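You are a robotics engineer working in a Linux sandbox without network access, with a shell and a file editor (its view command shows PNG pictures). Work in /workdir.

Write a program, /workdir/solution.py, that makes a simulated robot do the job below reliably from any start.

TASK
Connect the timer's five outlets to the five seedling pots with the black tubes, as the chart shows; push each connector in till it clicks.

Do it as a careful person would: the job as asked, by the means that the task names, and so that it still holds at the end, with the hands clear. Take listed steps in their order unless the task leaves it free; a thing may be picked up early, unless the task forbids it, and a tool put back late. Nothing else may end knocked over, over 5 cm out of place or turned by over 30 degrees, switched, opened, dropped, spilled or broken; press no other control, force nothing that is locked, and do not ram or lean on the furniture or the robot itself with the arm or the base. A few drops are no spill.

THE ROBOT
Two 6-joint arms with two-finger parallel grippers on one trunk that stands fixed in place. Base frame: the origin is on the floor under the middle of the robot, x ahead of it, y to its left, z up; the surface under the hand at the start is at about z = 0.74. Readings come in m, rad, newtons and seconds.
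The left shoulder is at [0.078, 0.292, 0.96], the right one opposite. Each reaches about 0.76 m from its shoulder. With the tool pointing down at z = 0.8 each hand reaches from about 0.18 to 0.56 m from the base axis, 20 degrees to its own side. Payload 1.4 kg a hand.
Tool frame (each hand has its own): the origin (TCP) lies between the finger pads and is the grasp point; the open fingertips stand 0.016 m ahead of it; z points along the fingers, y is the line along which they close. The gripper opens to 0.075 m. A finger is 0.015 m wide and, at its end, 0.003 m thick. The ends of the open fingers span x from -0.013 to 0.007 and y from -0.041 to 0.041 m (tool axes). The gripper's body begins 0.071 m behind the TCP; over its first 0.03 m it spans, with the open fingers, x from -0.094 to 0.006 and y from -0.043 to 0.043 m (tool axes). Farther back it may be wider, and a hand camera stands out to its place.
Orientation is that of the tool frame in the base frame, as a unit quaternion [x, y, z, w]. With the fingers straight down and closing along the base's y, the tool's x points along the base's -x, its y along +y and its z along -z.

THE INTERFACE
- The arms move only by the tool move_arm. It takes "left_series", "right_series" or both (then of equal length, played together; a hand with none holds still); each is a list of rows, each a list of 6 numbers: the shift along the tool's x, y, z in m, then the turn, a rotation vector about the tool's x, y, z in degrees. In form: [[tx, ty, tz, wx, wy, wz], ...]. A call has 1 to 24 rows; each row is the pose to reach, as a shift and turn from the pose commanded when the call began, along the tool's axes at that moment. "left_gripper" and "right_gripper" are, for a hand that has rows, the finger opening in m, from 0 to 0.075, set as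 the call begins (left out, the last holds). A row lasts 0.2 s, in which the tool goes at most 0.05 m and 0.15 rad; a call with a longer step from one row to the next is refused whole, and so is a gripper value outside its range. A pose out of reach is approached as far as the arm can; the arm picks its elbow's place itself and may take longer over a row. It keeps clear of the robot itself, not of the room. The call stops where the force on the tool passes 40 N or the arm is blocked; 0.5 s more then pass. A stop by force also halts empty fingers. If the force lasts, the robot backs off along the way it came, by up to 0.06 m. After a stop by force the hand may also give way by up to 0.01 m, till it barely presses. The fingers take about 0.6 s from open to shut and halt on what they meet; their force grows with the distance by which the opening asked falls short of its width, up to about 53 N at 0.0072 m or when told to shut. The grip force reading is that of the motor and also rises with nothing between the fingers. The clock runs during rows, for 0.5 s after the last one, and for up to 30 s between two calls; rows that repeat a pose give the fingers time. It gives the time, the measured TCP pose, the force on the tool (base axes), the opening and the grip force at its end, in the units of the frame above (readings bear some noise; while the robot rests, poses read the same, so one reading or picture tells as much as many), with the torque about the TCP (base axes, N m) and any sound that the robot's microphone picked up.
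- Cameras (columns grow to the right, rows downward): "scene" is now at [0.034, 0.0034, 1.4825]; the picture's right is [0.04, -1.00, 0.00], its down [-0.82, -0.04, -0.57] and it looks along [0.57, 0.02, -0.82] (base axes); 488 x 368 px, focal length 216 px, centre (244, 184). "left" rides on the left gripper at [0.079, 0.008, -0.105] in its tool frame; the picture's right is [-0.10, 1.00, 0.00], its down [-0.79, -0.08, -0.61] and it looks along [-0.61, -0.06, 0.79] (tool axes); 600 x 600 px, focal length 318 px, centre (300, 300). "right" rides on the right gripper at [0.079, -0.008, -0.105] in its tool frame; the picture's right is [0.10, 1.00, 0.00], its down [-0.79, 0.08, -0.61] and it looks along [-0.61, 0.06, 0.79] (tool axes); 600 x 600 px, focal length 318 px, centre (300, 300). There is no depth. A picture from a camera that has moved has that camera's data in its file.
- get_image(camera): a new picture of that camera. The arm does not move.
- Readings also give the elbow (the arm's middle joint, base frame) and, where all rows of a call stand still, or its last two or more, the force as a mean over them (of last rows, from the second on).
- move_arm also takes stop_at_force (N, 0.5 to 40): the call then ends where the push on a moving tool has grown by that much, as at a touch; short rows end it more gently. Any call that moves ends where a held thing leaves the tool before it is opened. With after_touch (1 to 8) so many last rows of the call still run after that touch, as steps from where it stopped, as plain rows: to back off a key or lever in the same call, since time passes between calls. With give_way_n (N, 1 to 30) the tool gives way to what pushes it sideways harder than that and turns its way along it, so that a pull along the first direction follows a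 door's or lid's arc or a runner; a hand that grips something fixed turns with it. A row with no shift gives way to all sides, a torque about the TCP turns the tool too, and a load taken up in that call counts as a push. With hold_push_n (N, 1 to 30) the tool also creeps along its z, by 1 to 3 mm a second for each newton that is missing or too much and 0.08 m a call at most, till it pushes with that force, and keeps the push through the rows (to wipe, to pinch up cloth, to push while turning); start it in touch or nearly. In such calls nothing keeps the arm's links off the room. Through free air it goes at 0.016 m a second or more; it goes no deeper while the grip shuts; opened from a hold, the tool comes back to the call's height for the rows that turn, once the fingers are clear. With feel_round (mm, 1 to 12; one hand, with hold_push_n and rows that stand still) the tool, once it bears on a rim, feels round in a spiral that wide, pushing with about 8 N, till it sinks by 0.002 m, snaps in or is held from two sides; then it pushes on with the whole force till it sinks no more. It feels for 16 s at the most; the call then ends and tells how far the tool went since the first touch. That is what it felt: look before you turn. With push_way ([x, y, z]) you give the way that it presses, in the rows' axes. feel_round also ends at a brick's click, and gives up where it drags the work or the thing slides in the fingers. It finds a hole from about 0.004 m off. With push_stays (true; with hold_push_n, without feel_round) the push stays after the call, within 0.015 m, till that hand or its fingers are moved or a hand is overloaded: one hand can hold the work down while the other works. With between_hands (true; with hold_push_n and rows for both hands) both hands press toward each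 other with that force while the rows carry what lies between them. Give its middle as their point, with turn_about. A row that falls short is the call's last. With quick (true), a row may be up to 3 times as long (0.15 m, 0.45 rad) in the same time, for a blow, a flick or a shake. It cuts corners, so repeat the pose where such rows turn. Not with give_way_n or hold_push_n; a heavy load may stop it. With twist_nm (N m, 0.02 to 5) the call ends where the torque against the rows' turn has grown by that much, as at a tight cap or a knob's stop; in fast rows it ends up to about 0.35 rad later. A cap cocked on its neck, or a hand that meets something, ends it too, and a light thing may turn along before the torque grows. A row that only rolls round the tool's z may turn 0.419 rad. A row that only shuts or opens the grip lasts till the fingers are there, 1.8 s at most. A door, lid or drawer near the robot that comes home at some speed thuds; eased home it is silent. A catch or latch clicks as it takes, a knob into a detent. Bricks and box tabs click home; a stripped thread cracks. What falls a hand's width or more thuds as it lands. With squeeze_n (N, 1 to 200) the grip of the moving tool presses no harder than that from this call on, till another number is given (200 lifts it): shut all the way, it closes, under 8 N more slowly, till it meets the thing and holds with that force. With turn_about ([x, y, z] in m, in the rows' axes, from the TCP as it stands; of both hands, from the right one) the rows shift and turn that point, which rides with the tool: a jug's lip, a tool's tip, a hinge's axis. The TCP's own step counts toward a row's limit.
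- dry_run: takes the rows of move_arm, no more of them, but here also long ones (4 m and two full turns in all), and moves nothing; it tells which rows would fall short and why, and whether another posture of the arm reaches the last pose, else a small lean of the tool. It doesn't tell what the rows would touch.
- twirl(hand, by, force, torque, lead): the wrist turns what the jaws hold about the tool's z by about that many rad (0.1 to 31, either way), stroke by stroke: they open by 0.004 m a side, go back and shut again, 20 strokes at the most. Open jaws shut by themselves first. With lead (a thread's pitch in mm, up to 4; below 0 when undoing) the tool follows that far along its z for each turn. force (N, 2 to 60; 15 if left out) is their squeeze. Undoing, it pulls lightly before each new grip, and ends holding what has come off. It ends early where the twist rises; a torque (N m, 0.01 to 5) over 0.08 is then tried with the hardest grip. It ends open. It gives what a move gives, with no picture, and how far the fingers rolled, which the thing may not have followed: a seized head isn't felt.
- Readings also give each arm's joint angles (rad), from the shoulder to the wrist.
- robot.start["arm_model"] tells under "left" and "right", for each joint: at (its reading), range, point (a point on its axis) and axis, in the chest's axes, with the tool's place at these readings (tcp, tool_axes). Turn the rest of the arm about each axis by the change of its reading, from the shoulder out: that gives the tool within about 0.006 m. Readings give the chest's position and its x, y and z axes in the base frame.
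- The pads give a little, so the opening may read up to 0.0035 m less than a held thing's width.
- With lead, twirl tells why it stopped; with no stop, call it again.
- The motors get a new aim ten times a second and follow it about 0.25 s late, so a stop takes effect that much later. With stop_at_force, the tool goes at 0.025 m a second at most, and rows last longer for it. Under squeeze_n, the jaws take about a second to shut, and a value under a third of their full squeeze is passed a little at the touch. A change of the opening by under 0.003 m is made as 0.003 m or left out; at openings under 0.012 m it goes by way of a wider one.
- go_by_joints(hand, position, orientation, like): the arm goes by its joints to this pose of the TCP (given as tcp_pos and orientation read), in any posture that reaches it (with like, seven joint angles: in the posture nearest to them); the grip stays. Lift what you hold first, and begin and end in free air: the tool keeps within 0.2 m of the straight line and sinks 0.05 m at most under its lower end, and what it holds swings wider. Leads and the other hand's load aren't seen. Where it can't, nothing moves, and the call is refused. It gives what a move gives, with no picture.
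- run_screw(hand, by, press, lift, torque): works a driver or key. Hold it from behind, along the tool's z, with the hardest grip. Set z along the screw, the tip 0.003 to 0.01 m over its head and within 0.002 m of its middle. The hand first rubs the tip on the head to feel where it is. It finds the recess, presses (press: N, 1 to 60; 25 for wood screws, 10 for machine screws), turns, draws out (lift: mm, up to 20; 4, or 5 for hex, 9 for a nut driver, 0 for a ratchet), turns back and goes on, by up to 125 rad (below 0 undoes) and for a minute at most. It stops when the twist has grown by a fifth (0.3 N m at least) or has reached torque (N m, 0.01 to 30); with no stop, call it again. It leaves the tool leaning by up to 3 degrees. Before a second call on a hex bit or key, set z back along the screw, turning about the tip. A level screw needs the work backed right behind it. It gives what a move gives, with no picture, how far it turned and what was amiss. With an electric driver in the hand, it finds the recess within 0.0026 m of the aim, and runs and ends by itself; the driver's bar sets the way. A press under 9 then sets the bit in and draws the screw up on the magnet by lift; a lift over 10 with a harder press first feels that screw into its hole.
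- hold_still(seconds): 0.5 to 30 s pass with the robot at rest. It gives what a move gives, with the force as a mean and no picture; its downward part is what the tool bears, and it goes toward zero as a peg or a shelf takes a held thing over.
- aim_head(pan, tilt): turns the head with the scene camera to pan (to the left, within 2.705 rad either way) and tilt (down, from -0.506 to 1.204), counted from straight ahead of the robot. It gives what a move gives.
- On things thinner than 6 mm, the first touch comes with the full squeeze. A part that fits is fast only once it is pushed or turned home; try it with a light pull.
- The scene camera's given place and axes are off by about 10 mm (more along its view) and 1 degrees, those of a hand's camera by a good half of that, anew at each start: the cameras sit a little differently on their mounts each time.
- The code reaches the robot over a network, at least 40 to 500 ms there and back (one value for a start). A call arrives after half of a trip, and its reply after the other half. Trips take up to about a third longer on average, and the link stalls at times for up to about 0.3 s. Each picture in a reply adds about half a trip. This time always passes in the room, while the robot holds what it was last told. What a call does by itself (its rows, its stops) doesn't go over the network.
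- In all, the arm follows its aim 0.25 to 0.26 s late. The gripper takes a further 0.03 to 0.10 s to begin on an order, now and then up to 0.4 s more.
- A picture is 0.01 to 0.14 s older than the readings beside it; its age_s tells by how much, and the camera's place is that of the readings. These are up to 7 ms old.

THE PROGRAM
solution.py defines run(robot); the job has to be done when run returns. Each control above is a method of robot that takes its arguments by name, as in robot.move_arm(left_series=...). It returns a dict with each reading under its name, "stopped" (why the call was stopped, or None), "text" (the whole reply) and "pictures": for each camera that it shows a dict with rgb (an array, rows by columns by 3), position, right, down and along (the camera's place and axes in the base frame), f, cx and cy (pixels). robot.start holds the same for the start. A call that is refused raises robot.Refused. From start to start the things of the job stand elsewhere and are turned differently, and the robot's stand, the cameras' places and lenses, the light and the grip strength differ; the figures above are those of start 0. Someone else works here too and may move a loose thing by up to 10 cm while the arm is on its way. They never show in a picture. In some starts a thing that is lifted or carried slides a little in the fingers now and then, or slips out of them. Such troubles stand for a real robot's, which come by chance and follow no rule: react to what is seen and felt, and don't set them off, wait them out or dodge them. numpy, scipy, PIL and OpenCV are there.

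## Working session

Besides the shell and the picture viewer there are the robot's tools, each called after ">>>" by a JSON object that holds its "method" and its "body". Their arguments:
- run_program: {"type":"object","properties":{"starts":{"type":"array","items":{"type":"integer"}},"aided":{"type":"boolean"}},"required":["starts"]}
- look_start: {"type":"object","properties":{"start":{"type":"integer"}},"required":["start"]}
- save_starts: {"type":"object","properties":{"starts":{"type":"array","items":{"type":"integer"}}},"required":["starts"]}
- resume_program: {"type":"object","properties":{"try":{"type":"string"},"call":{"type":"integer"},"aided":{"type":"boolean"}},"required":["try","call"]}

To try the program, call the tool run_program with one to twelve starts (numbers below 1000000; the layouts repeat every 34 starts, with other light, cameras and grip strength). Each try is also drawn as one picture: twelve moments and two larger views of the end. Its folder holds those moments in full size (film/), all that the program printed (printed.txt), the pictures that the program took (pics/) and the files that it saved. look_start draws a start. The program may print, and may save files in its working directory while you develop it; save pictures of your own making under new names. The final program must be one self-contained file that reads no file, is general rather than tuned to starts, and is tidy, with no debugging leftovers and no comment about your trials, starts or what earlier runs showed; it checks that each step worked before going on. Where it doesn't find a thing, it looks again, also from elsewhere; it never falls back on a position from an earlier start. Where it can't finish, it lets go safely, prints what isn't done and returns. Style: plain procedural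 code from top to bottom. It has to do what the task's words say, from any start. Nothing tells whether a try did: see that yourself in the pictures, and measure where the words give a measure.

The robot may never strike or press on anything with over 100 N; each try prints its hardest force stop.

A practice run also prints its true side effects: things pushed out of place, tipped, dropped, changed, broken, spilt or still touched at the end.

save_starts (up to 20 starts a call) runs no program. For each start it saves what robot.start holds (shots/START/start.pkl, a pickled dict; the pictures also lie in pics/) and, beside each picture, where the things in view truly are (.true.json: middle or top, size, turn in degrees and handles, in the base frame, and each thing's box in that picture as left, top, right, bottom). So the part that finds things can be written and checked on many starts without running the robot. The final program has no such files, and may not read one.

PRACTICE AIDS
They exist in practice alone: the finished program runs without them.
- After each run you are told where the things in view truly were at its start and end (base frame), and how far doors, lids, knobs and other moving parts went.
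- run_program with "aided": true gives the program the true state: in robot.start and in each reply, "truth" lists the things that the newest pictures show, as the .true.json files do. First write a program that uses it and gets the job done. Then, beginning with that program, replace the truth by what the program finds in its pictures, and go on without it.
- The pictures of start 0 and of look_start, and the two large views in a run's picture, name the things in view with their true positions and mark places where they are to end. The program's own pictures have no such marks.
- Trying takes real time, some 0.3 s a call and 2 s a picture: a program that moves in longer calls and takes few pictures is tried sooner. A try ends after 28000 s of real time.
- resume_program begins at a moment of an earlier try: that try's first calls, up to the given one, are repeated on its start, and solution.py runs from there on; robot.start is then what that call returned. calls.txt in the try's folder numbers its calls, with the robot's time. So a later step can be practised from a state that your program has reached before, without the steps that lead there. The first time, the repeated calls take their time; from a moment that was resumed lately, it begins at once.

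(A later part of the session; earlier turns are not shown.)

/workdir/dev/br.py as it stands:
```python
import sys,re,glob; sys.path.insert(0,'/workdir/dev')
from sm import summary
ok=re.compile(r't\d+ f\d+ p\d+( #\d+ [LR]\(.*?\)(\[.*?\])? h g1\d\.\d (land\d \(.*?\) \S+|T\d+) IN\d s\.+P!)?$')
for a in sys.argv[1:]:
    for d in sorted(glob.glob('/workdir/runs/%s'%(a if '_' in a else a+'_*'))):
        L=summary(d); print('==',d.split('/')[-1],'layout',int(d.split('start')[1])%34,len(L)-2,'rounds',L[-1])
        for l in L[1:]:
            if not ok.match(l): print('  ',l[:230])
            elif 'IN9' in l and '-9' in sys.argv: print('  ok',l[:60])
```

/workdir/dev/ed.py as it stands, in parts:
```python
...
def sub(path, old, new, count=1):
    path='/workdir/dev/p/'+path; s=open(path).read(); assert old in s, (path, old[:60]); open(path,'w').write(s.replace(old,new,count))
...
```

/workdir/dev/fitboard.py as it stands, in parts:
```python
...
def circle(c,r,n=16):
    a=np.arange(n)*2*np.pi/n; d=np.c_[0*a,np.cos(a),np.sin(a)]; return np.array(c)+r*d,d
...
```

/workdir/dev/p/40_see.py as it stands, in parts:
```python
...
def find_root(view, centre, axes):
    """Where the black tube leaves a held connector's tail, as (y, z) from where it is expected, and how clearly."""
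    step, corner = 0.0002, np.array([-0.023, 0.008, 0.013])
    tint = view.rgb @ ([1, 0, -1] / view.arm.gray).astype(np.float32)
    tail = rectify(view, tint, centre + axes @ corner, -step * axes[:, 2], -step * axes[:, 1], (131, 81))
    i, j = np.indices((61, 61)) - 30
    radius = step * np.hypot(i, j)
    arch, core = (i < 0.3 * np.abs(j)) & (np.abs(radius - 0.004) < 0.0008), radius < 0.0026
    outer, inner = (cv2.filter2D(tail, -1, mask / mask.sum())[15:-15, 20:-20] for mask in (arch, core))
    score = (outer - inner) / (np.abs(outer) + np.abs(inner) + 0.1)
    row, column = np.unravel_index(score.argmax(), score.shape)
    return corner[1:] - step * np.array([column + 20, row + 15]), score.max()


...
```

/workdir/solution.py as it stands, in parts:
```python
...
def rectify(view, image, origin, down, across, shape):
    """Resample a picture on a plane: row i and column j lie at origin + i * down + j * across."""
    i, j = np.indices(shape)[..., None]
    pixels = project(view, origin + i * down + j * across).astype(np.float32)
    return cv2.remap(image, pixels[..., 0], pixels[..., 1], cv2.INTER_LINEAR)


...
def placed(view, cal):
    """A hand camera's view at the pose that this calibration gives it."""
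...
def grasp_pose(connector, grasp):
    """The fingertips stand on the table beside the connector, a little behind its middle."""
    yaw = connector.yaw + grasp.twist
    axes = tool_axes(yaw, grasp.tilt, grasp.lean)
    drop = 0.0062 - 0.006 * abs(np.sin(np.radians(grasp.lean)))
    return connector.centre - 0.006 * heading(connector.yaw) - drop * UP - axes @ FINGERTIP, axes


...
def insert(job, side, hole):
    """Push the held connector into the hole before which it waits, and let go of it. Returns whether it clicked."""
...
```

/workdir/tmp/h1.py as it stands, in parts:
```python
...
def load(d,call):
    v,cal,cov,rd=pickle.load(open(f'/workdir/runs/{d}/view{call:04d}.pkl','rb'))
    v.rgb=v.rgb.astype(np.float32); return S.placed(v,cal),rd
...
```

View /workdir/tmp/a.png

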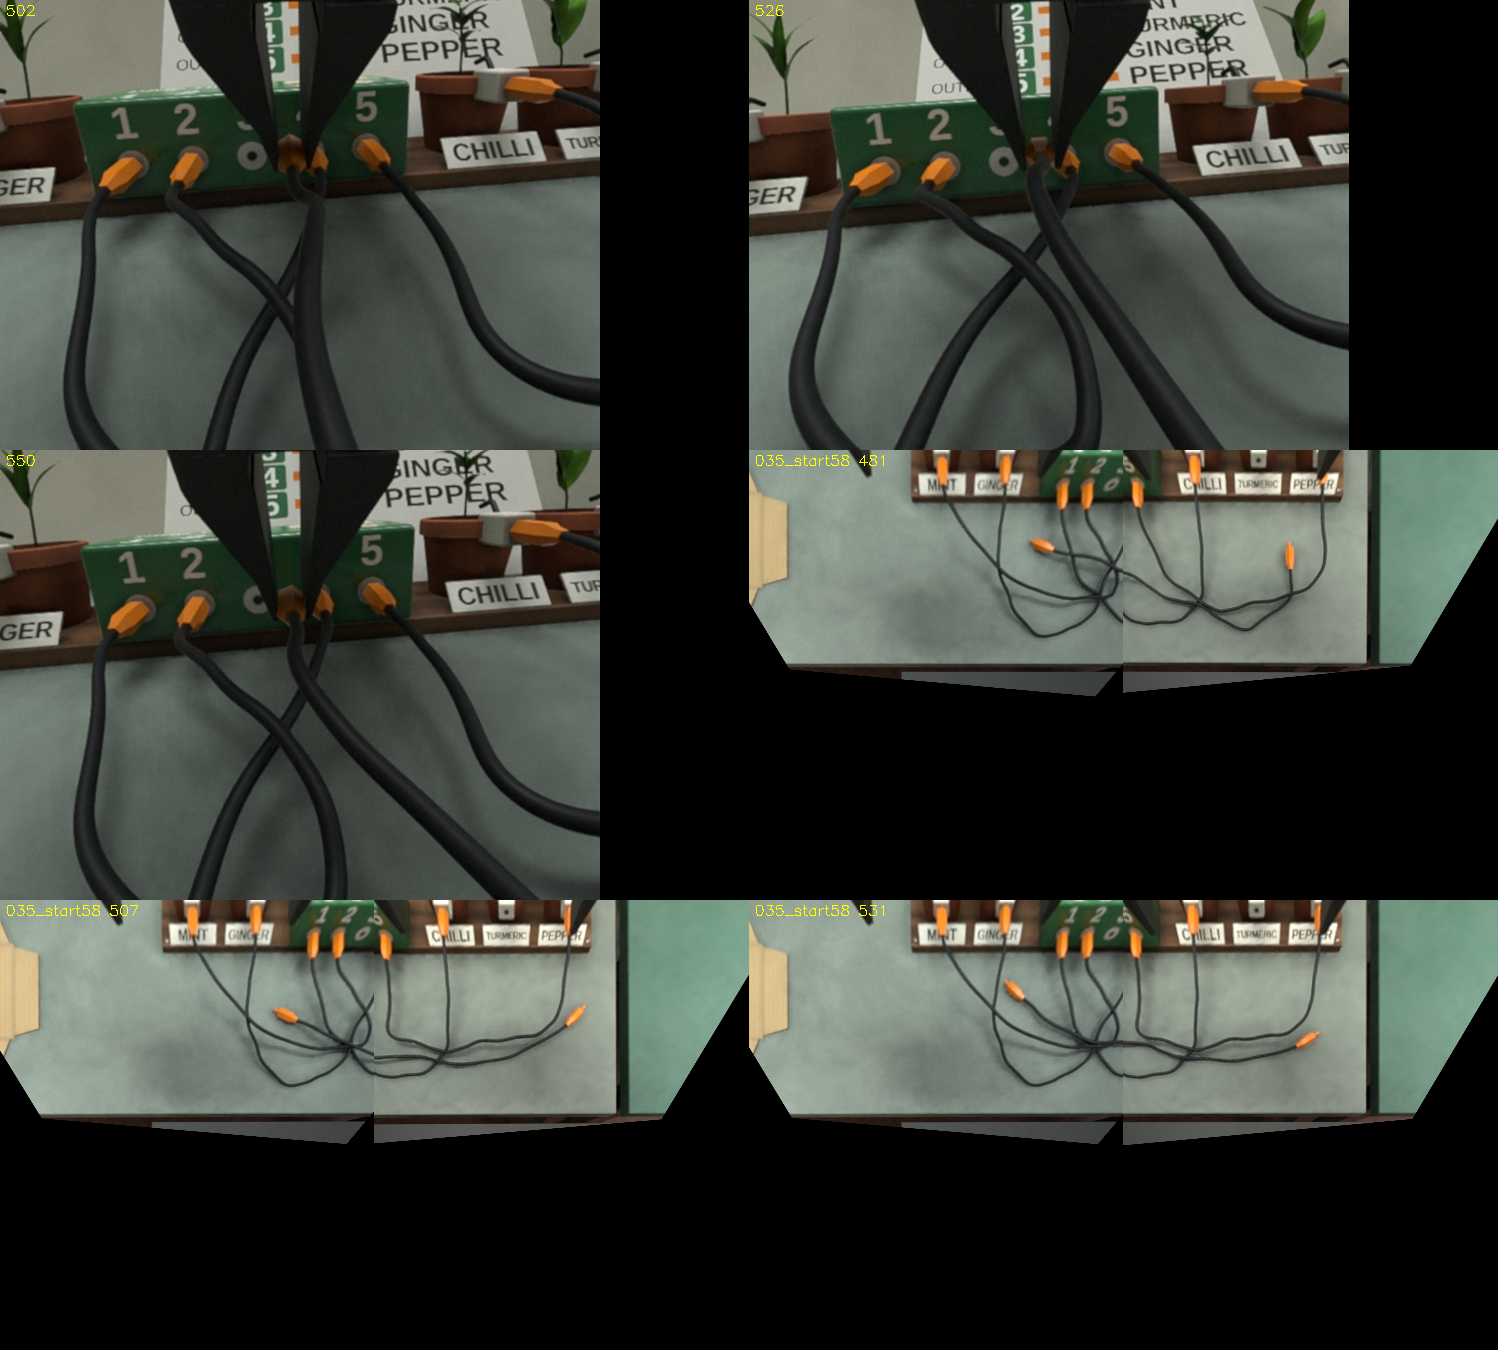

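```bash
cd /workdir && cat > tmp/root_eval.py <<'EOF'
import sys,pickle,glob,re,numpy as np,cv2
sys.path.insert(0,'/workdir')
import solution as S
from types import SimpleNamespace as N
S.note=lambda *a:None
def smap(view,centre,axes):
    step, corner = 0.0002, np.array([-0.023, 0.008, 0.013])
    tint = view.rgb @ ([1, 0, -1] / view.arm.gray).astype(np.float32)
    tail = S.rectify(view, tint, centre + axes @ corner, -step * axes[:, 2], -step * axes[:, 1], (131, 81))
    rgb = S.rectify(view, view.rgb, centre + axes @ corner, -step * axes[:, 2], -step * axes[:, 1], (131, 81))
    i, j = np.indices((61, 61)) - 30
    radius = step * np.hypot(i, j)
    arch, core = (i < 0.3 * np.abs(j)) & (np.abs(radius - 0.004) < 0.0008), radius < 0.0026
    outer, inner = (cv2.filter2D(tail, -1, mask / mask.sum())[15:-15, 20:-20] for mask in (arch, core))
    return (outer - inner) / (np.abs(outer) + np.abs(inner) + 0.1), rgb, tail
out=[]
for f in sorted(glob.glob('runs/0[23][0-9]_start*/log.txt')):
    if f<'runs/025': continue
    for m in re.finditer(r'held ahead (\S+) aside (\S+) above (\S+) score (\S+) call (\d+)',open(f).read()):
        ahead,aside,above,score=map(float,m.groups()[:4]); call=int(m.group(5))
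        try: view,cal,cov,rd=pickle.load(open(f[:-7]+'view%04d.pkl'%call,'rb'))
        except Exception as e: continue
        view.rgb=view.rgb.astype(np.float32)
        view=S.placed(view,cal)
        position,axes=S.grasp_pose(N(centre=np.zeros(3),yaw=0.0),S.PLAIN_GRASP)
        centre=ahead/1000*S.FORWARD-position
        sc,rgb,tail=smap(view,view.tcp+view.tool@(centre@axes),view.tool@axes.T)
        out.append(dict(run=f[5:-8],call=call,aside=aside,above=above,score=score,sc=sc,rgb=rgb.astype(np.uint8),tail=tail))
pickle.dump(out,open('tmp/roots.pkl','wb'))
print(len(out))
EOF
python3 tmp/root_eval.py; cat > tmp/root_show.py <<'EOF'
import pickle,numpy as np,cv2
out=pickle.load(open('tmp/roots.pkl','rb'))
bad=[o for o in out if not (o['score']>0.45 and abs(o['aside'])<1.9 and -4.1<o['above']<4.5)]
print(len(out),len(bad))
tiles=[]
for o in bad:
    t=cv2.resize(np.clip(o['rgb']*1.5,0,255).astype(np.uint8),None,fx=2,fy=2)
    sc=o['sc']; peaks=np.argwhere((sc==cv2.dilate(sc,np.ones((7,7))))&(sc>0.35))
    for r,c in peaks:
        cv2.circle(t,(2*(c+20),2*(r+15)),3,(0,255,0),-1); cv2.putText(t,'%.2f'%sc[r,c],(2*(c+20)-20,2*(r+15)-6),0,0.4,(255,255,0))
    cv2.putText(t,'%s %d'%(o['run'].replace('start',''),o['call']),(2,12),0,0.45,(0,255,255)); cv2.putText(t,'%.1f %.1f'%(o['aside'],o['above']),(2,255),0,0.45,(0,255,255))
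    tiles.append(t)
tiles+= [0*tiles[0]]*(-len(tiles)%9)
cv2.imwrite('tmp/a.png',np.vstack([np.hstack(tiles[i:i+9]) for i in range(0,len(tiles),9)])[...,::-1])
EOF
python3 tmp/root_show.py
```

```text
841
841 29
```

View /workdir/tmp/a.png

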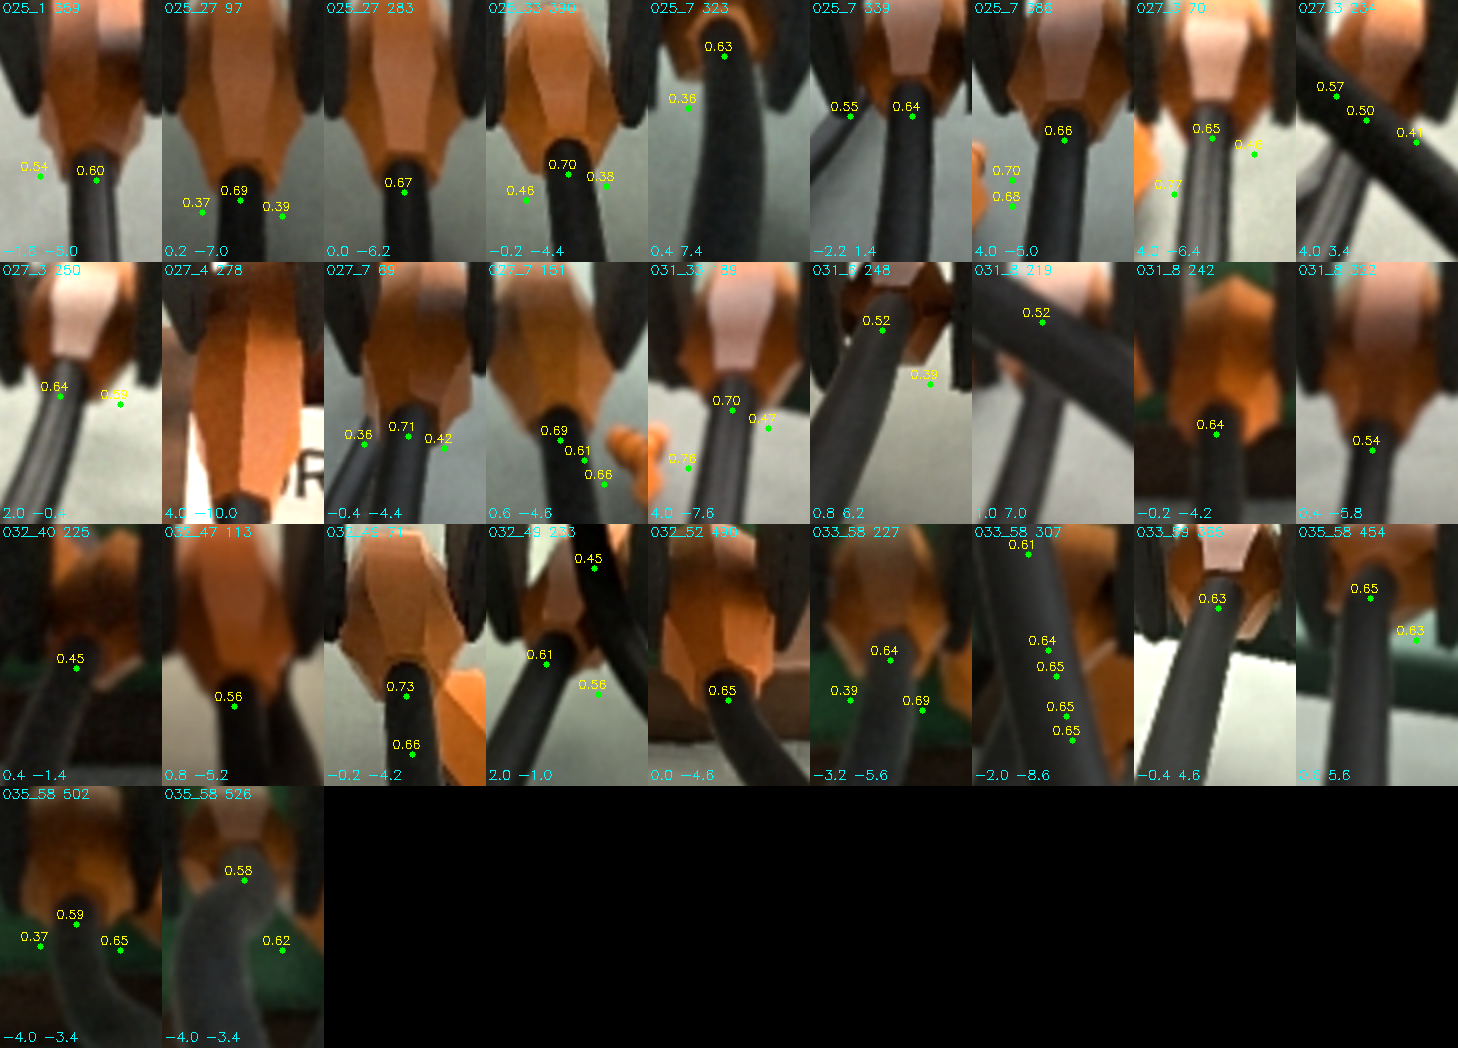

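```bash
cd /workdir && python3 - <<'EOF'
import sys; sys.path.insert(0,'dev')
from ed import sub, cut
sub('40_see.py','''    score = (outer - inner) / (np.abs(outer) + np.abs(inner) + 0.1)
''','''    score = (outer - inner) / (np.abs(outer) + np.abs(inner) + 0.1) - 0.025 * np.maximum(np.abs(np.arange(41) - 20) - 10, 0)
''')
import pickle,numpy as np
out=pickle.load(open('tmp/roots.pkl','rb'))
for o in out:
    sc=o['sc']-0.025*np.maximum(np.abs(np.arange(41)-20)-10,0)
    r,c=np.unravel_index(sc.argmax(),sc.shape); a=np.array([8,13])-0.2*np.array([c+20,r+15])
    if abs(a[0]-o['aside'])>0.45 or abs(a[1]-o['above'])>0.45: print(o['run'],o['call'],o['aside'],o['above'],'->',a.round(1),sc.max().round(2))
EOF
python3 dev/build.py
```

```text
025_start7 386 4.0 -5.0 -> [-1.2 -1. ] 0.66
027_start3 70 4.0 -6.4 -> [ 0.2 -0.8] 0.65
027_start3 234 4.0 3.4 -> [2. 2.] 0.51
027_start4 278 4.0 -10.0 -> [  2. -10.] 0.16
031_start33 189 4.0 -7.6 -> [-0.4 -1.8] 0.7
033_start58 227 -3.2 -5.6 -> [ 0.  -0.6] 0.64
035_start58 502 -4.0 -3.4 -> [ 0.4 -0.8] 0.59
035_start58 526 -4.0 -3.4 -> [-0.2  3.6] 0.58
1382 lines
```

>>> {"method": "run_program", "body": {"starts": [60,62,63,64,66,58], "aided": true}}

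```text
start 60: the program ran to its end; ended at 850 s after 458 calls; force stops 0; side effects: none; picture: runs/036_start60/film.png
truly, at the start (base frame, m): drip tube middle [0.316, -0.036, 0.744]; tube connector middle [0.305, 0.218, 0.746], turned 4.0 degrees; tube connector middle [0.318, -0.289, 0.746], turned -177.0 degrees; drip tube middle [0.325, 0.032, 0.744]; tube connector middle [0.312, 0.285, 0.746], turned 3.0 degrees; tube connector middle [0.339, -0.22, 0.747], turned -172.0 degrees; drip tube middle [0.37, 0.004, 0.743]; tube connector middle [0.375, 0.258, 0.746], turned -1.0 degrees; tube connector middle [0.365, -0.25, 0.746], turned 179.0 degrees; drip tube middle [0.42, 0.052, 0.743]; tube connector middle [0.423, 0.306, 0.746], turned -1.0 degrees; tube connector middle [0.417, -0.202, 0.746], turned 179.0 degrees; drip tube middle [0.465, -0.033, 0.743]; tube connector middle [0.474, 0.221, 0.746], turned -2.0 degrees; tube connector middle [0.456, -0.286, 0.746], turned 178.0 degrees
truly, at the end (base frame, m): drip tube middle [0.374, -0.17, 0.768]; tube connector middle [0.49, -0.033, 0.776], turned -88.0 degrees; drip tube middle [0.375, -0.025, 0.762]; tube connector middle [0.49, 0.112, 0.775], turned -90.0 degrees; tube connector middle [0.492, -0.125, 0.807], turned -89.0 degrees; drip tube middle [0.367, 0.19, 0.77]; tube connector middle [0.49, 0.076, 0.776], turned -91.0 degrees; tube connector middle [0.492, 0.29, 0.808], turned -90.0 degrees; drip tube middle [0.368, 0.119, 0.765]; tube connector middle [0.49, 0.004, 0.775], turned -90.0 degrees; tube connector middle [0.492, 0.205, 0.808], turned -90.0 degrees; drip tube middle [0.374, -0.098, 0.767]; tube connector middle [0.492, -0.21, 0.808], turned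 -90.0 degrees; tube connector middle [0.49, 0.04, 0.776], turned -89.0 degrees; brown sampler box lid flap middle [0.445, 0.563, 0.741], turned to -0.0 degrees (shut 90.0, open 0.0); brown sampler box right lid wing middle [0.349, 0.662, 0.741], turned to 0.0 degrees (shut 90.0, open 0.0)
truly, parts that move: brown sampler box lid flap turns from 90 (shut) to 0 (open) degrees: 0 at the start, 0 to 0 on the way, -0 at the end; brown sampler box right lid wing turns from 90 (shut) to 0 (open) degrees: 0 at the start, 0 to 0 on the way, 0 at the end; brown sampler box lid turns from 90 (shut) to 0 (open) degrees: 0 at the start, 0 to 0 on the way, 0 at the end; brown sampler box right back ear turns from 90 (shut) to 0 (open) degrees: 0 at the start, 0 to 0 on the way, 0 at the end; brown sampler box left lid wing turns from 90 (shut) to 0 (open) degrees: 0 at the start, 0 to 0 on the way, 0 at the end; brown sampler box back wall turns from 90 (shut) to 0 (open) degrees: -0 at the start, -0 to -0 on the way, -0 at the end
All five outlets are connected as the chart shows.
plugged 10 time 845.9

start 62: the program ran to its end; ended at 580 s after 329 calls; force stops 0; side effects: none; picture: runs/036_start62/film.png
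truly, at the start (base frame, m): drip tube middle [0.341, -0.032, 0.743]; tube connector middle [0.343, 0.222, 0.746], turned 0.0 degrees; tube connector middle [0.339, -0.286, 0.746], turned 180.0 degrees; drip tube middle [0.438, 0.194, 0.746]; tube connector middle [0.498, 0.44, 0.746], turned -10.0 degrees; tube connector middle [0.367, -0.05, 0.746], turned 167.0 degrees; drip tube middle [0.384, 0.016, 0.748]; tube connector middle [0.418, 0.267, 0.746], turned 165.0 degrees; tube connector middle [0.371, -0.237, 0.746], turned -2.0 degrees; drip tube middle [0.465, 0.071, 0.743]; tube connector middle [0.487, 0.323, 0.746], turned -12.0 degrees; tube connector middle [0.456, -0.183, 0.746], turned 178.0 degrees; drip tube middle [0.486, 0.01, 0.743]; tube connector middle [0.486, 0.264, 0.746], turned -2.0 degrees; tube connector middle [0.491, -0.244, 0.746], turned -179.0 degrees
truly, at the end (base frame, m): drip tube middle [0.424, -0.122, 0.77]; tube connector middle [0.54, 0.017, 0.776], turned -88.0 degrees; drip tube middle [0.424, 0.026, 0.763]; tube connector middle [0.54, 0.162, 0.776], turned -91.0 degrees; tube connector middle [0.542, -0.075, 0.807], turned -86.0 degrees; drip tube middle [0.418, 0.243, 0.772]; tube connector middle [0.541, 0.126, 0.776], turned 89.0 degrees; tube connector middle [0.542, 0.34, 0.807], turned 90.0 degrees; drip tube middle [0.424, -0.048, 0.766]; tube connector middle [0.54, 0.09, 0.775], turned -90.0 degrees; tube connector middle [0.542, -0.16, 0.808], turned -89.0 degrees; drip tube middle [0.418, 0.168, 0.767]; tube connector middle [0.54, 0.054, 0.776], turned -90.0 degrees; tube connector middle [0.542, 0.255, 0.808], turned -91.0 degrees; brown sampler box lid flap middle [0.495, 0.613, 0.741], turned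 to -0.0 degrees (shut 90.0, open 0.0); brown sampler box right lid wing middle [0.399, 0.711, 0.741], turned to 0.0 degrees (shut 90.0, open 0.0)
truly, parts that move: brown sampler box lid flap turns from 90 (shut) to 0 (open) degrees: 0 at the start, 0 to 0 on the way, -0 at the end; brown sampler box right lid wing turns from 90 (shut) to 0 (open) degrees: 0 at the start, 0 to 0 on the way, 0 at the end; brown sampler box lid turns from 90 (shut) to 0 (open) degrees: 0 at the start, 0 to 0 on the way, -0 at the end
All five outlets are connected as the chart shows.
plugged 10 time 576.0

start 63: the program ran to its end; ended at 925 s after 444 calls; force stops 0; side effects: none; picture: runs/036_start63/film.png
truly, at the start (base frame, m): drip tube middle [0.305, 0.018, 0.743]; tube connector middle [0.293, 0.272, 0.746], turned 3.0 degrees; tube connector middle [0.317, -0.236, 0.746], turned -177.0 degrees; drip tube middle [0.347, 0.172, 0.743]; tube connector middle [0.371, 0.424, 0.746], turned -4.0 degrees; tube connector middle [0.323, -0.08, 0.746], turned 180.0 degrees; drip tube middle [0.345, 0.096, 0.744]; tube connector middle [0.307, 0.346, 0.746], turned 4.0 degrees; tube connector middle [0.372, -0.156, 0.746], turned 178.0 degrees; drip tube middle [0.443, 0.174, 0.746]; tube connector middle [0.471, 0.425, 0.746], turned 2.0 degrees; tube connector middle [0.41, -0.077, 0.746], turned 178.0 degrees; drip tube middle [0.428, 0.037, 0.743]; tube connector middle [0.434, 0.291, 0.746], turned -2.0 degrees; tube connector middle [0.423, -0.217, 0.746], turned 179.0 degrees
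truly, at the end (base frame, m): drip tube middle [0.373, -0.071, 0.77]; tube connector middle [0.492, -0.195, 0.808], turned -90.0 degrees; tube connector middle [0.49, 0.067, 0.776], turned -88.0 degrees; drip tube middle [0.368, 0.222, 0.767]; tube connector middle [0.49, 0.104, 0.776], turned -90.0 degrees; tube connector middle [0.492, 0.305, 0.808], turned -91.0 degrees; drip tube middle [0.374, 0.078, 0.762]; tube connector middle [0.49, 0.212, 0.776], turned -90.0 degrees; tube connector middle [0.492, -0.025, 0.808], turned -89.0 degrees; drip tube middle [0.368, 0.291, 0.771]; tube connector middle [0.491, 0.176, 0.776], turned -91.0 degrees; tube connector middle [0.492, 0.39, 0.808], turned -90.0 degrees; drip tube middle [0.372, 0.006, 0.764]; tube connector middle [0.49, 0.14, 0.775], turned -90.0 degrees; tube connector middle [0.492, -0.11, 0.807], turned -89.0 degrees; brown sampler box lid flap middle [0.445, 0.664, 0.741], turned to -0.0 degrees (shut 90.0, open 0.0)
truly, parts that move: brown sampler box lid flap turns from 90 (shut) to 0 (open) degrees: 0 at the start, 0 to 0 on the way, -0 at the end; brown sampler box right lid wing turns from 90 (shut) to 0 (open) degrees: 0 at the start, 0 to 0 on the way, 0 at the end; brown sampler box lid turns from 90 (shut) to 0 (open) degrees: 0 at the start, 0 to 0 on the way, -0 at the end
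All five outlets are connected as the chart shows.
plugged 10 time 920.2

start 64: the program ran to its end; ended at 803 s after 357 calls; force stops 0; side effects: none; picture: runs/036_start64/film.png
truly, at the start (base frame, m): drip tube middle [0.307, 0.057, 0.743]; tube connector middle [0.278, 0.309, 0.746], turned 7.0 degrees; tube connector middle [0.341, -0.195, 0.746], turned -174.0 degrees; drip tube middle [0.335, 0.145, 0.744]; tube connector middle [0.366, 0.396, 0.746], turned -5.0 degrees; drip tube middle [0.472, 0.189, 0.744]; tube connector middle [0.48, 0.442, 0.746], turned -4.0 degrees; tube connector middle [0.489, -0.063, 0.746], turned -168.0 degrees; drip tube middle [0.409, 0.192, 0.743]; tube connector middle [0.428, 0.445, 0.746], turned -4.0 degrees; tube connector middle [0.389, -0.062, 0.746], turned 176.0 degrees; drip tube middle [0.45, 0.035, 0.745]; tube connector middle [0.439, 0.287, 0.746], turned 8.0 degrees; tube connector middle [0.426, -0.217, 0.746], turned 174.0 degrees
truly, at the end (base frame, m): drip tube middle [0.373, 0.005, 0.766]; tube connector middle [0.49, 0.14, 0.775], turned -90.0 degrees; tube connector middle [0.492, -0.11, 0.808], turned -90.0 degrees; drip tube middle [0.373, -0.071, 0.77]; tube connector middle [0.492, -0.195, 0.808], turned -90.0 degrees; tube connector middle [0.49, 0.067, 0.776], turned -88.0 degrees; drip tube middle [0.368, 0.291, 0.768]; tube connector middle [0.491, 0.176, 0.776], turned -91.0 degrees; tube connector middle [0.492, 0.39, 0.808], turned -90.0 degrees; drip tube middle [0.376, 0.069, 0.763]; tube connector middle [0.49, 0.212, 0.776], turned -90.0 degrees; tube connector middle [0.492, -0.025, 0.807], turned -89.0 degrees; drip tube middle [0.369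, 0.215, 0.767]; tube connector middle [0.49, 0.104, 0.776], turned -92.0 degrees; tube connector middle [0.492, 0.305, 0.808], turned -90.0 degrees; brown sampler box lid flap middle [0.445, 0.663, 0.741], turned to -0.0 degrees (shut 90.0, open 0.0)
truly, parts that move: brown sampler box lid flap turns from 90 (shut) to 0 (open) degrees: 0 at the start, 0 to 0 on the way, -0 at the end; brown sampler box right lid wing turns from 90 (shut) to 0 (open) degrees: 0 at the start, 0 to 0 on the way, 0 at the end; brown sampler box lid turns from 90 (shut) to 0 (open) degrees: 0 at the start, 0 to 0 on the way, 0 at the end; brown sampler box left lid wing turns from 90 (shut) to 0 (open) degrees: 0 at the start, 0 to 0 on the way, 0 at the end
All five outlets are connected as the chart shows.
plugged 10 time 796.8

start 66: the program ran to its end; ended at 618 s after 351 calls; force stops 0; side effects: none; picture: runs/036_start66/film.png
truly, at the start (base frame, m): drip tube middle [0.276, -0.111, 0.743]; tube connector middle [0.273, 0.143, 0.746], turned 1.0 degrees; tube connector middle [0.279, -0.365, 0.746], turned -179.0 degrees; drip tube middle [0.331, 0.034, 0.743]; tube connector middle [0.331, 0.288, 0.746], turned 0.0 degrees; tube connector middle [0.332, -0.22, 0.746], turned -180.0 degrees; drip tube middle [0.36, -0.124, 0.743]; tube connector middle [0.352, 0.13, 0.746], turned 2.0 degrees; tube connector middle [0.369, -0.378, 0.746], turned -178.0 degrees; drip tube middle [0.469, 0.011, 0.743]; tube connector middle [0.467, 0.265, 0.746], turned 0.0 degrees; tube connector middle [0.471, -0.243, 0.746], turned -180.0 degrees; drip tube middle [0.435, -0.106, 0.743]; tube connector middle [0.449, 0.148, 0.746], turned -3.0 degrees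; tube connector middle [0.422, -0.359, 0.746], turned 177.0 degrees; brown sampler box lid flap middle [0.445, 0.513, 0.741], turned to 0.0 degrees (shut 90.0, open 0.0)
truly, at the end (base frame, m): drip tube middle [0.374, -0.075, 0.763]; tube connector middle [0.492, -0.176, 0.807], turned -88.0 degrees; tube connector middle [0.49, 0.062, 0.776], turned -90.0 degrees; drip tube middle [0.368, 0.073, 0.765]; tube connector middle [0.49, -0.046, 0.776], turned -90.0 degrees; tube connector middle [0.492, 0.155, 0.808], turned -90.0 degrees; drip tube middle [0.373, -0.223, 0.77]; tube connector middle [0.49, -0.083, 0.776], turned -88.0 degrees; drip tube middle [0.367, 0.14, 0.772]; tube connector middle [0.49, 0.026, 0.776], turned -91.0 degrees; tube connector middle [0.492, 0.24, 0.808], turned -91.0 degrees; drip tube middle [0.373, -0.148, 0.766]; tube connector middle [0.492, -0.26, 0.808], turned -90.0 degrees; tube connector middle [0.49, -0.011, 0.776], turned -89.0 degrees; brown sampler box right lid wing middle [0.349, 0.611, 0.742], turned to 0.0 degrees (shut 90.0, open 0.0); brown sampler box lid flap middle [0.445, 0.513, 0.741], turned to -0.0 degrees (shut 90.0, open 0.0)
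truly, parts that move: brown sampler box lid flap turns from 90 (shut) to 0 (open) degrees: 0 at the start, 0 to 0 on the way, -0 at the end; brown sampler box right lid wing turns from 90 (shut) to 0 (open) degrees: 0 at the start, 0 to 0 on the way, 0 at the end; brown sampler box lid turns from 90 (shut) to 0 (open) degrees: 0 at the start, 0 to 0 on the way, 0 at the end; brown sampler box right back ear turns from 90 (shut) to 0 (open) degrees: 0 at the start, 0 to 0 on the way, 0 at the end; brown sampler box back wall turns from 90 (shut) to 0 (open) degrees: -0 at the start, -0 to -0 on the way, 0 at the end; brown sampler box left lid wing turns from 90 (shut) to 0 (open) degrees: 0 at the start, 0 to 0 on the way, 0 at the end
All five outlets are connected as the chart shows.
plugged 10 time 614.5

start 58: the program ran to its end; ended at 622 s after 331 calls; force stops 0; side effects: none; picture: runs/036_start58/film.png
truly, at the start (base frame, m): drip tube middle [0.259, 0.016, 0.744]; tube connector middle [0.239, 0.267, 0.746], turned -1.0 degrees; tube connector middle [0.293, -0.235, 0.746], turned -172.0 degrees; drip tube middle [0.313, 0.186, 0.743]; tube connector middle [0.32, 0.439, 0.746], turned -3.0 degrees; tube connector middle [0.298, -0.067, 0.746], turned 175.0 degrees; drip tube middle [0.267, 0.115, 0.744]; tube connector middle [0.349, 0.354, 0.746], turned 156.0 degrees; tube connector middle [0.211, -0.132, 0.747], turned -9.0 degrees; drip tube middle [0.405, 0.23, 0.744]; tube connector middle [0.441, 0.479, 0.746], turned 1.0 degrees; tube connector middle [0.364, -0.019, 0.746], turned 178.0 degrees; drip tube middle [0.395, 0.088, 0.743]; tube connector middle [0.39, 0.341, 0.746], turned 0.0 degrees; tube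 connector middle [0.392, -0.167, 0.746], turned 179.0 degrees; chart middle [0.663, 0.038, 0.873], turned -93.0 degrees
truly, at the end (base frame, m): drip tube middle [0.323, -0.069, 0.773]; tube connector middle [0.442, -0.195, 0.808], turned -90.0 degrees; tube connector middle [0.44, 0.067, 0.776], turned -88.0 degrees; drip tube middle [0.317, 0.217, 0.766]; tube connector middle [0.44, 0.104, 0.776], turned -91.0 degrees; tube connector middle [0.442, 0.305, 0.807], turned -91.0 degrees; drip tube middle [0.318, 0.294, 0.773]; tube connector middle [0.441, 0.176, 0.776], turned 89.0 degrees; tube connector middle [0.442, 0.39, 0.807], turned 90.0 degrees; drip tube middle [0.323, 0.001, 0.767]; tube connector middle [0.44, 0.14, 0.775], turned -89.0 degrees; tube connector middle [0.442, -0.11, 0.808], turned -90.0 degrees; drip tube middle [0.324, 0.073, 0.764]; tube connector middle [0.44, 0.212, 0.776], turned -89.0 degrees; tube connector middle [0.442, -0.025, 0.808], turned -89.0 degrees; brown sampler box lid flap middle [0.395, 0.663, 0.741], turned to -0.0 degrees (shut 90.0, open 0.0)
truly, parts that move: brown sampler box lid flap turns from 90 (shut) to 0 (open) degrees: 0 at the start, 0 to 0 on the way, -0 at the end; brown sampler box right lid wing turns from 90 (shut) to 0 (open) degrees: 0 at the start, 0 to 0 on the way, 0 at the end; brown sampler box lid turns from 90 (shut) to 0 (open) degrees: 0 at the start, 0 to 0 on the way, -0 at the end; brown sampler box left lid wing turns from 90 (shut) to 0 (open) degrees: 0 at the start, 0 to 0 on the way, 0 at the end; brown sampler box back wall turns from 90 (shut) to 0 (open) degrees: 0 at the start, 0 to 0 on the way, 0 at the end
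All five outlets are connected as the chart shows.
plugged 10 time 618.1
```

```bash
cd /workdir; python3 dev/br.py 036
```

```text
== 036_start58 layout 24 10 rounds t618 f0 p10
== 036_start60 layout 26 17 rounds t845 f0 p10
   t114 f9 p1 #60 R(-100 -262 y-47 c0.23) h g11.6 UNFIT(-2.0 0.2 -5.0 0.64) lay(-92 -306 y-84)
   t301 f6 p4 #163 L(-127 218 y89 c0.10) h g12.5 UNFIT(0.3 1.2 8.6 0.77) lay(-124 275 y90)
   t432 f4 p6 #236 R(-222 26 y-91 c0.04)[180 36 0] h g12.5 lay(-129 -36 y-80)
   t572 f2 p8 #314 L(-154 458 y76 c0.08) h g12.5 land2 (-125 380) 420.0 False lay(-110 -110 y-88)
   t617 f2 p8 #336 L(-116 381 y67 c0.09) h g12.5 land2 (-155 380) 420.0 False lay(-55 -100 y-78)
   t662 f2 p8 #358 L(-171 375 y83 c0.07) h g12.5 land2 (-125 380) 420.0 False lay(-110 -110 y-88)
   t708 f2 p8 #380 R(-102 -105 y-93 c0.29)[30 36 0] h g12.5 UNFIT(1.3 1.0 8.8 0.42) lay(-107 -186 y-90)
== 036_start62 layout 28 10 rounds t576 f0 p10
   t526 f1 p9 #297 R(-144 -356 y-40 c0.02) h g12.5 T496 IN9 s....P! CLOSE 9 1.0
== 036_start63 layout 29 13 rounds t920 f0 p10
   t47 f10 p0 #28 L(-33 285 y93 c0.05)[-15 36 -10] h g12.4 land0 (-155 -308) -347.6 IN0 UNFIT(-0.7 0.6 -5.6 0.68) lay(-107 180 y86)
   t201 f9 p1 #91 R(-150 -218 y-91 c0.19)[30 36 0] h g11.8 T528 lay(-117 -363 y-92)
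   t287 f8 p2 #137 L(-72 151 y89 c0.03) h g12.5 land2 (-155 -380) -380.0 IN2 s............ s....P!
   t602 f4 p6 #284 R(-188 -375 y-85 c0.05) h g12.5 land4 (-155 -372) -372.4 IN4 s.. s.. s....P!
   t695 f3 p7 #332 R(-145 -359 y-33 c0.69) h g12.4 UNFIT(0.3 1.4 -10.0 0.7) lay(-82 -389 y-80)
== 036_start64 layout 30 12 rounds t796 f0 p10
   t605 f2 p8 #266 R(-241 -200 y-97 c0.02)[180 36 0] h g12.6 lay(-204 -227 y-86)
   t635 f2 p8 #281 R(-207 -227 y-86 c0.07)[30 36 0] h g11.6 UNFIT(-0.0 2.0 -0.0 0.58) lay(-151 -260 y-84)
== 036_start66 layout 32 11 rounds t614 f0 p10
   t204 f7 p3 #118 R(-92 -234 y-48 c0.24) h g12.5 <129:left the tool> T372 LOST
```

```bash
cd /workdir && python3 dev/sm.py 036_start60 036_start63; grep SURVEY runs/036_start60/log.txt | tail -8 | cut -c1-250; python3 dev/vw.py 036_start60 s60 s163 s314 s336 s358 s380
```

```text
== 036_start60
LINES [(0, 7, 'left'), (3, 6, 'left'), (1, 5, 'left'), (2, 8, 'right'), (4, 9, 'right')] [0.5171 0.0417 0.7753 0.0085]
t42 f10 p0 #28 L(-193 244 y93 c0.05) h g12.5 land0 (-110 -308) -347.6 IN0 s....P!
t114 f9 p1 #60 R(-100 -262 y-47 c0.23) h g11.6 UNFIT(-2.0 0.2 -5.0 0.64) lay(-92 -306 y-84)
t139 f9 p1 #76 R(-89 -303 y-71 c0.14) h g12.5 T500 IN7 s...P!
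t189 f8 p2 #104 L(-81 265 y89 c0.09) h g12.5 land3 (-110 344) 383.8 IN3 s....P!
t252 f7 p3 #135 L(-102 347 y71 c0.11) h g12.5 T501 IN6 s...P!
t301 f6 p4 #163 L(-127 218 y89 c0.10) h g12.5 UNFIT(0.3 1.2 8.6 0.77) lay(-124 275 y90)
t327 f6 p4 #179 L(-123 274 y89 c0.11) h g12.5 land1 (-110 416) 456.2 IN1 s...P!
t384 f5 p5 #208 L(-108 422 y66 c0.10) h g12.5 T500 IN5 s...P!
t432 f4 p6 #236 R(-222 26 y-91 c0.04)[180 36 0] h g12.5 lay(-129 -36 y-80)
t459 f4 p6 #252 R(-48 -326 y-92 c0.08)[15 36 0] h g12.3 land2 (-125 -380) -380.0 IN2 s.....P!
t524 f3 p7 #286 R(-110 -354 y-56 c0.04) h g12.5 T498 IN8 s...P!
t572 f2 p8 #314 L(-154 458 y76 c0.08) h g12.5 land2 (-125 380) 420.0 False lay(-110 -110 y-88)
t617 f2 p8 #336 L(-116 381 y67 c0.09) h g12.5 land2 (-155 380) 420.0 False lay(-55 -100 y-78)
t662 f2 p8 #358 L(-171 375 y83 c0.07) h g12.5 land2 (-125 380) 420.0 False lay(-110 -110 y-88)
t708 f2 p8 #380 R(-102 -105 y-93 c0.29)[30 36 0] h g12.5 UNFIT(1.3 1.0 8.8 0.42) lay(-107 -186 y-90)
t732 f2 p8 #396 R(-126 -198 y-82 c0.15)[15 36 0] h g12.0 land4 (-140 -372) -372.4 IN4 s...P!
t789 f1 p9 #425 R(-135 -378 y-47 c0.03) h g12.5 T495 IN9 s.....P!
t845 f0 p10
== 036_start63
LINES [(0, 7, 'left'), (2, 8, 'left'), (3, 6, 'left'), (1, 5, 'left'), (4, 9, 'right')] [0.5075 0.1521 0.7752 0.0292]
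t47 f10 p0 #28 L(-33 285 y93 c0.05)[-15 36 -10] h g12.4 land0 (-155 -308) -347.6 IN0 UNFIT(-0.7 0.6 -5.6 0.68) lay(-107 180 y86)
t107 f10 p0 #52 L(-198 206 y96 c0.03) h g12.4 land0 (-125 -228) -227.6 IN0 s...........P!
t201 f9 p1 #91 R(-150 -218 y-91 c0.19)[30 36 0] h g11.8 T528 lay(-117 -363 y-92)
t234 f9 p1 #109 R(-92 -277 y-48 c0.33) h g12.5 T498 IN7 s...P!
t287 f8 p2 #137 L(-72 151 y89 c0.03) h g12.5 land2 (-155 -380) -380.0 IN2 s............ s....P!
t408 f7 p3 #188 R(-120 -310 y-36 c0.06) h g12.4 T501 IN8 s....P!
t463 f6 p4 #217 L(-133 285 y87 c0.07) h g12.5 land3 (-125 344) 383.8 IN3 s..........P!
t549 f5 p5 #256 L(-111 345 y67 c0.06) h g12.4 T501 IN6 s...P!
t602 f4 p6 #284 R(-188 -375 y-85 c0.05) h g12.5 land4 (-155 -372) -372.4 IN4 s.. s.. s....P!
t695 f3 p7 #332 R(-145 -359 y-33 c0.69) h g12.4 UNFIT(0.3 1.4 -10.0 0.7) lay(-82 -389 y-80)
t722 f3 p7 #348 R(-88 -390 y-56 c0.08) h g12.0 T500 IN9 s...P!
t775 f2 p8 #376 L(-238 141 y100 c0.01)[-15 36 0] h g10.9 land1 (-125 416) 456.2 IN1 s....P!
t841 f1 p9 #406 L(-94 419 y63 c0.03) h g12.2 T498 IN5 s............P!
t920 f0 p10
SURVEY 3 t 524.3 plugged {0, 1, 2, 3, 5, 6, 7} ['(-110 -354 -0 y-56 c0.04)', '(-155 458 -0 y77 c0.07)', '(-124 -34 -0 y-79 c0.43)']
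SURVEY 2 t 572.8 plugged {0, 1, 2, 3, 5, 6, 7, 8} ['(-154 458 0 y76 c0.08)', '(-124 -35 0 y-79 c0.32)']
SURVEY 2 t 617.4 plugged {0, 1, 2, 3, 5, 6, 7, 8} ['(-103 -109 0 y-93 c0.32)', '(-116 381 0 y67 c0.09)']
SURVEY 2 t 662.8 plugged {0, 1, 2, 3, 5, 6, 7, 8} ['(-171 375 0 y83 c0.07)', '(-50 -102 0 y-87 c0.39)']
SURVEY 2 t 708.5 plugged {0, 1, 2, 3, 5, 6, 7, 8} ['(-142 384 0 y71 c0.07)', '(-102 -105 0 y-93 c0.29)']
SURVEY 2 t 732.5 plugged {0, 1, 2, 3, 5, 6, 7, 8} ['(-178 301 0 y86 c0.07)', '(-126 -198 0 y-82 c0.15)']
SURVEY 1 t 789.7 plugged {0, 1, 2, 3, 4, 5, 6, 7, 8} ['(-135 -378 0 y-47 c0.03)']
SURVEY 0 t 845.9 plugged {0, 1, 2, 3, 4, 5, 6, 7, 8, 9} []
```

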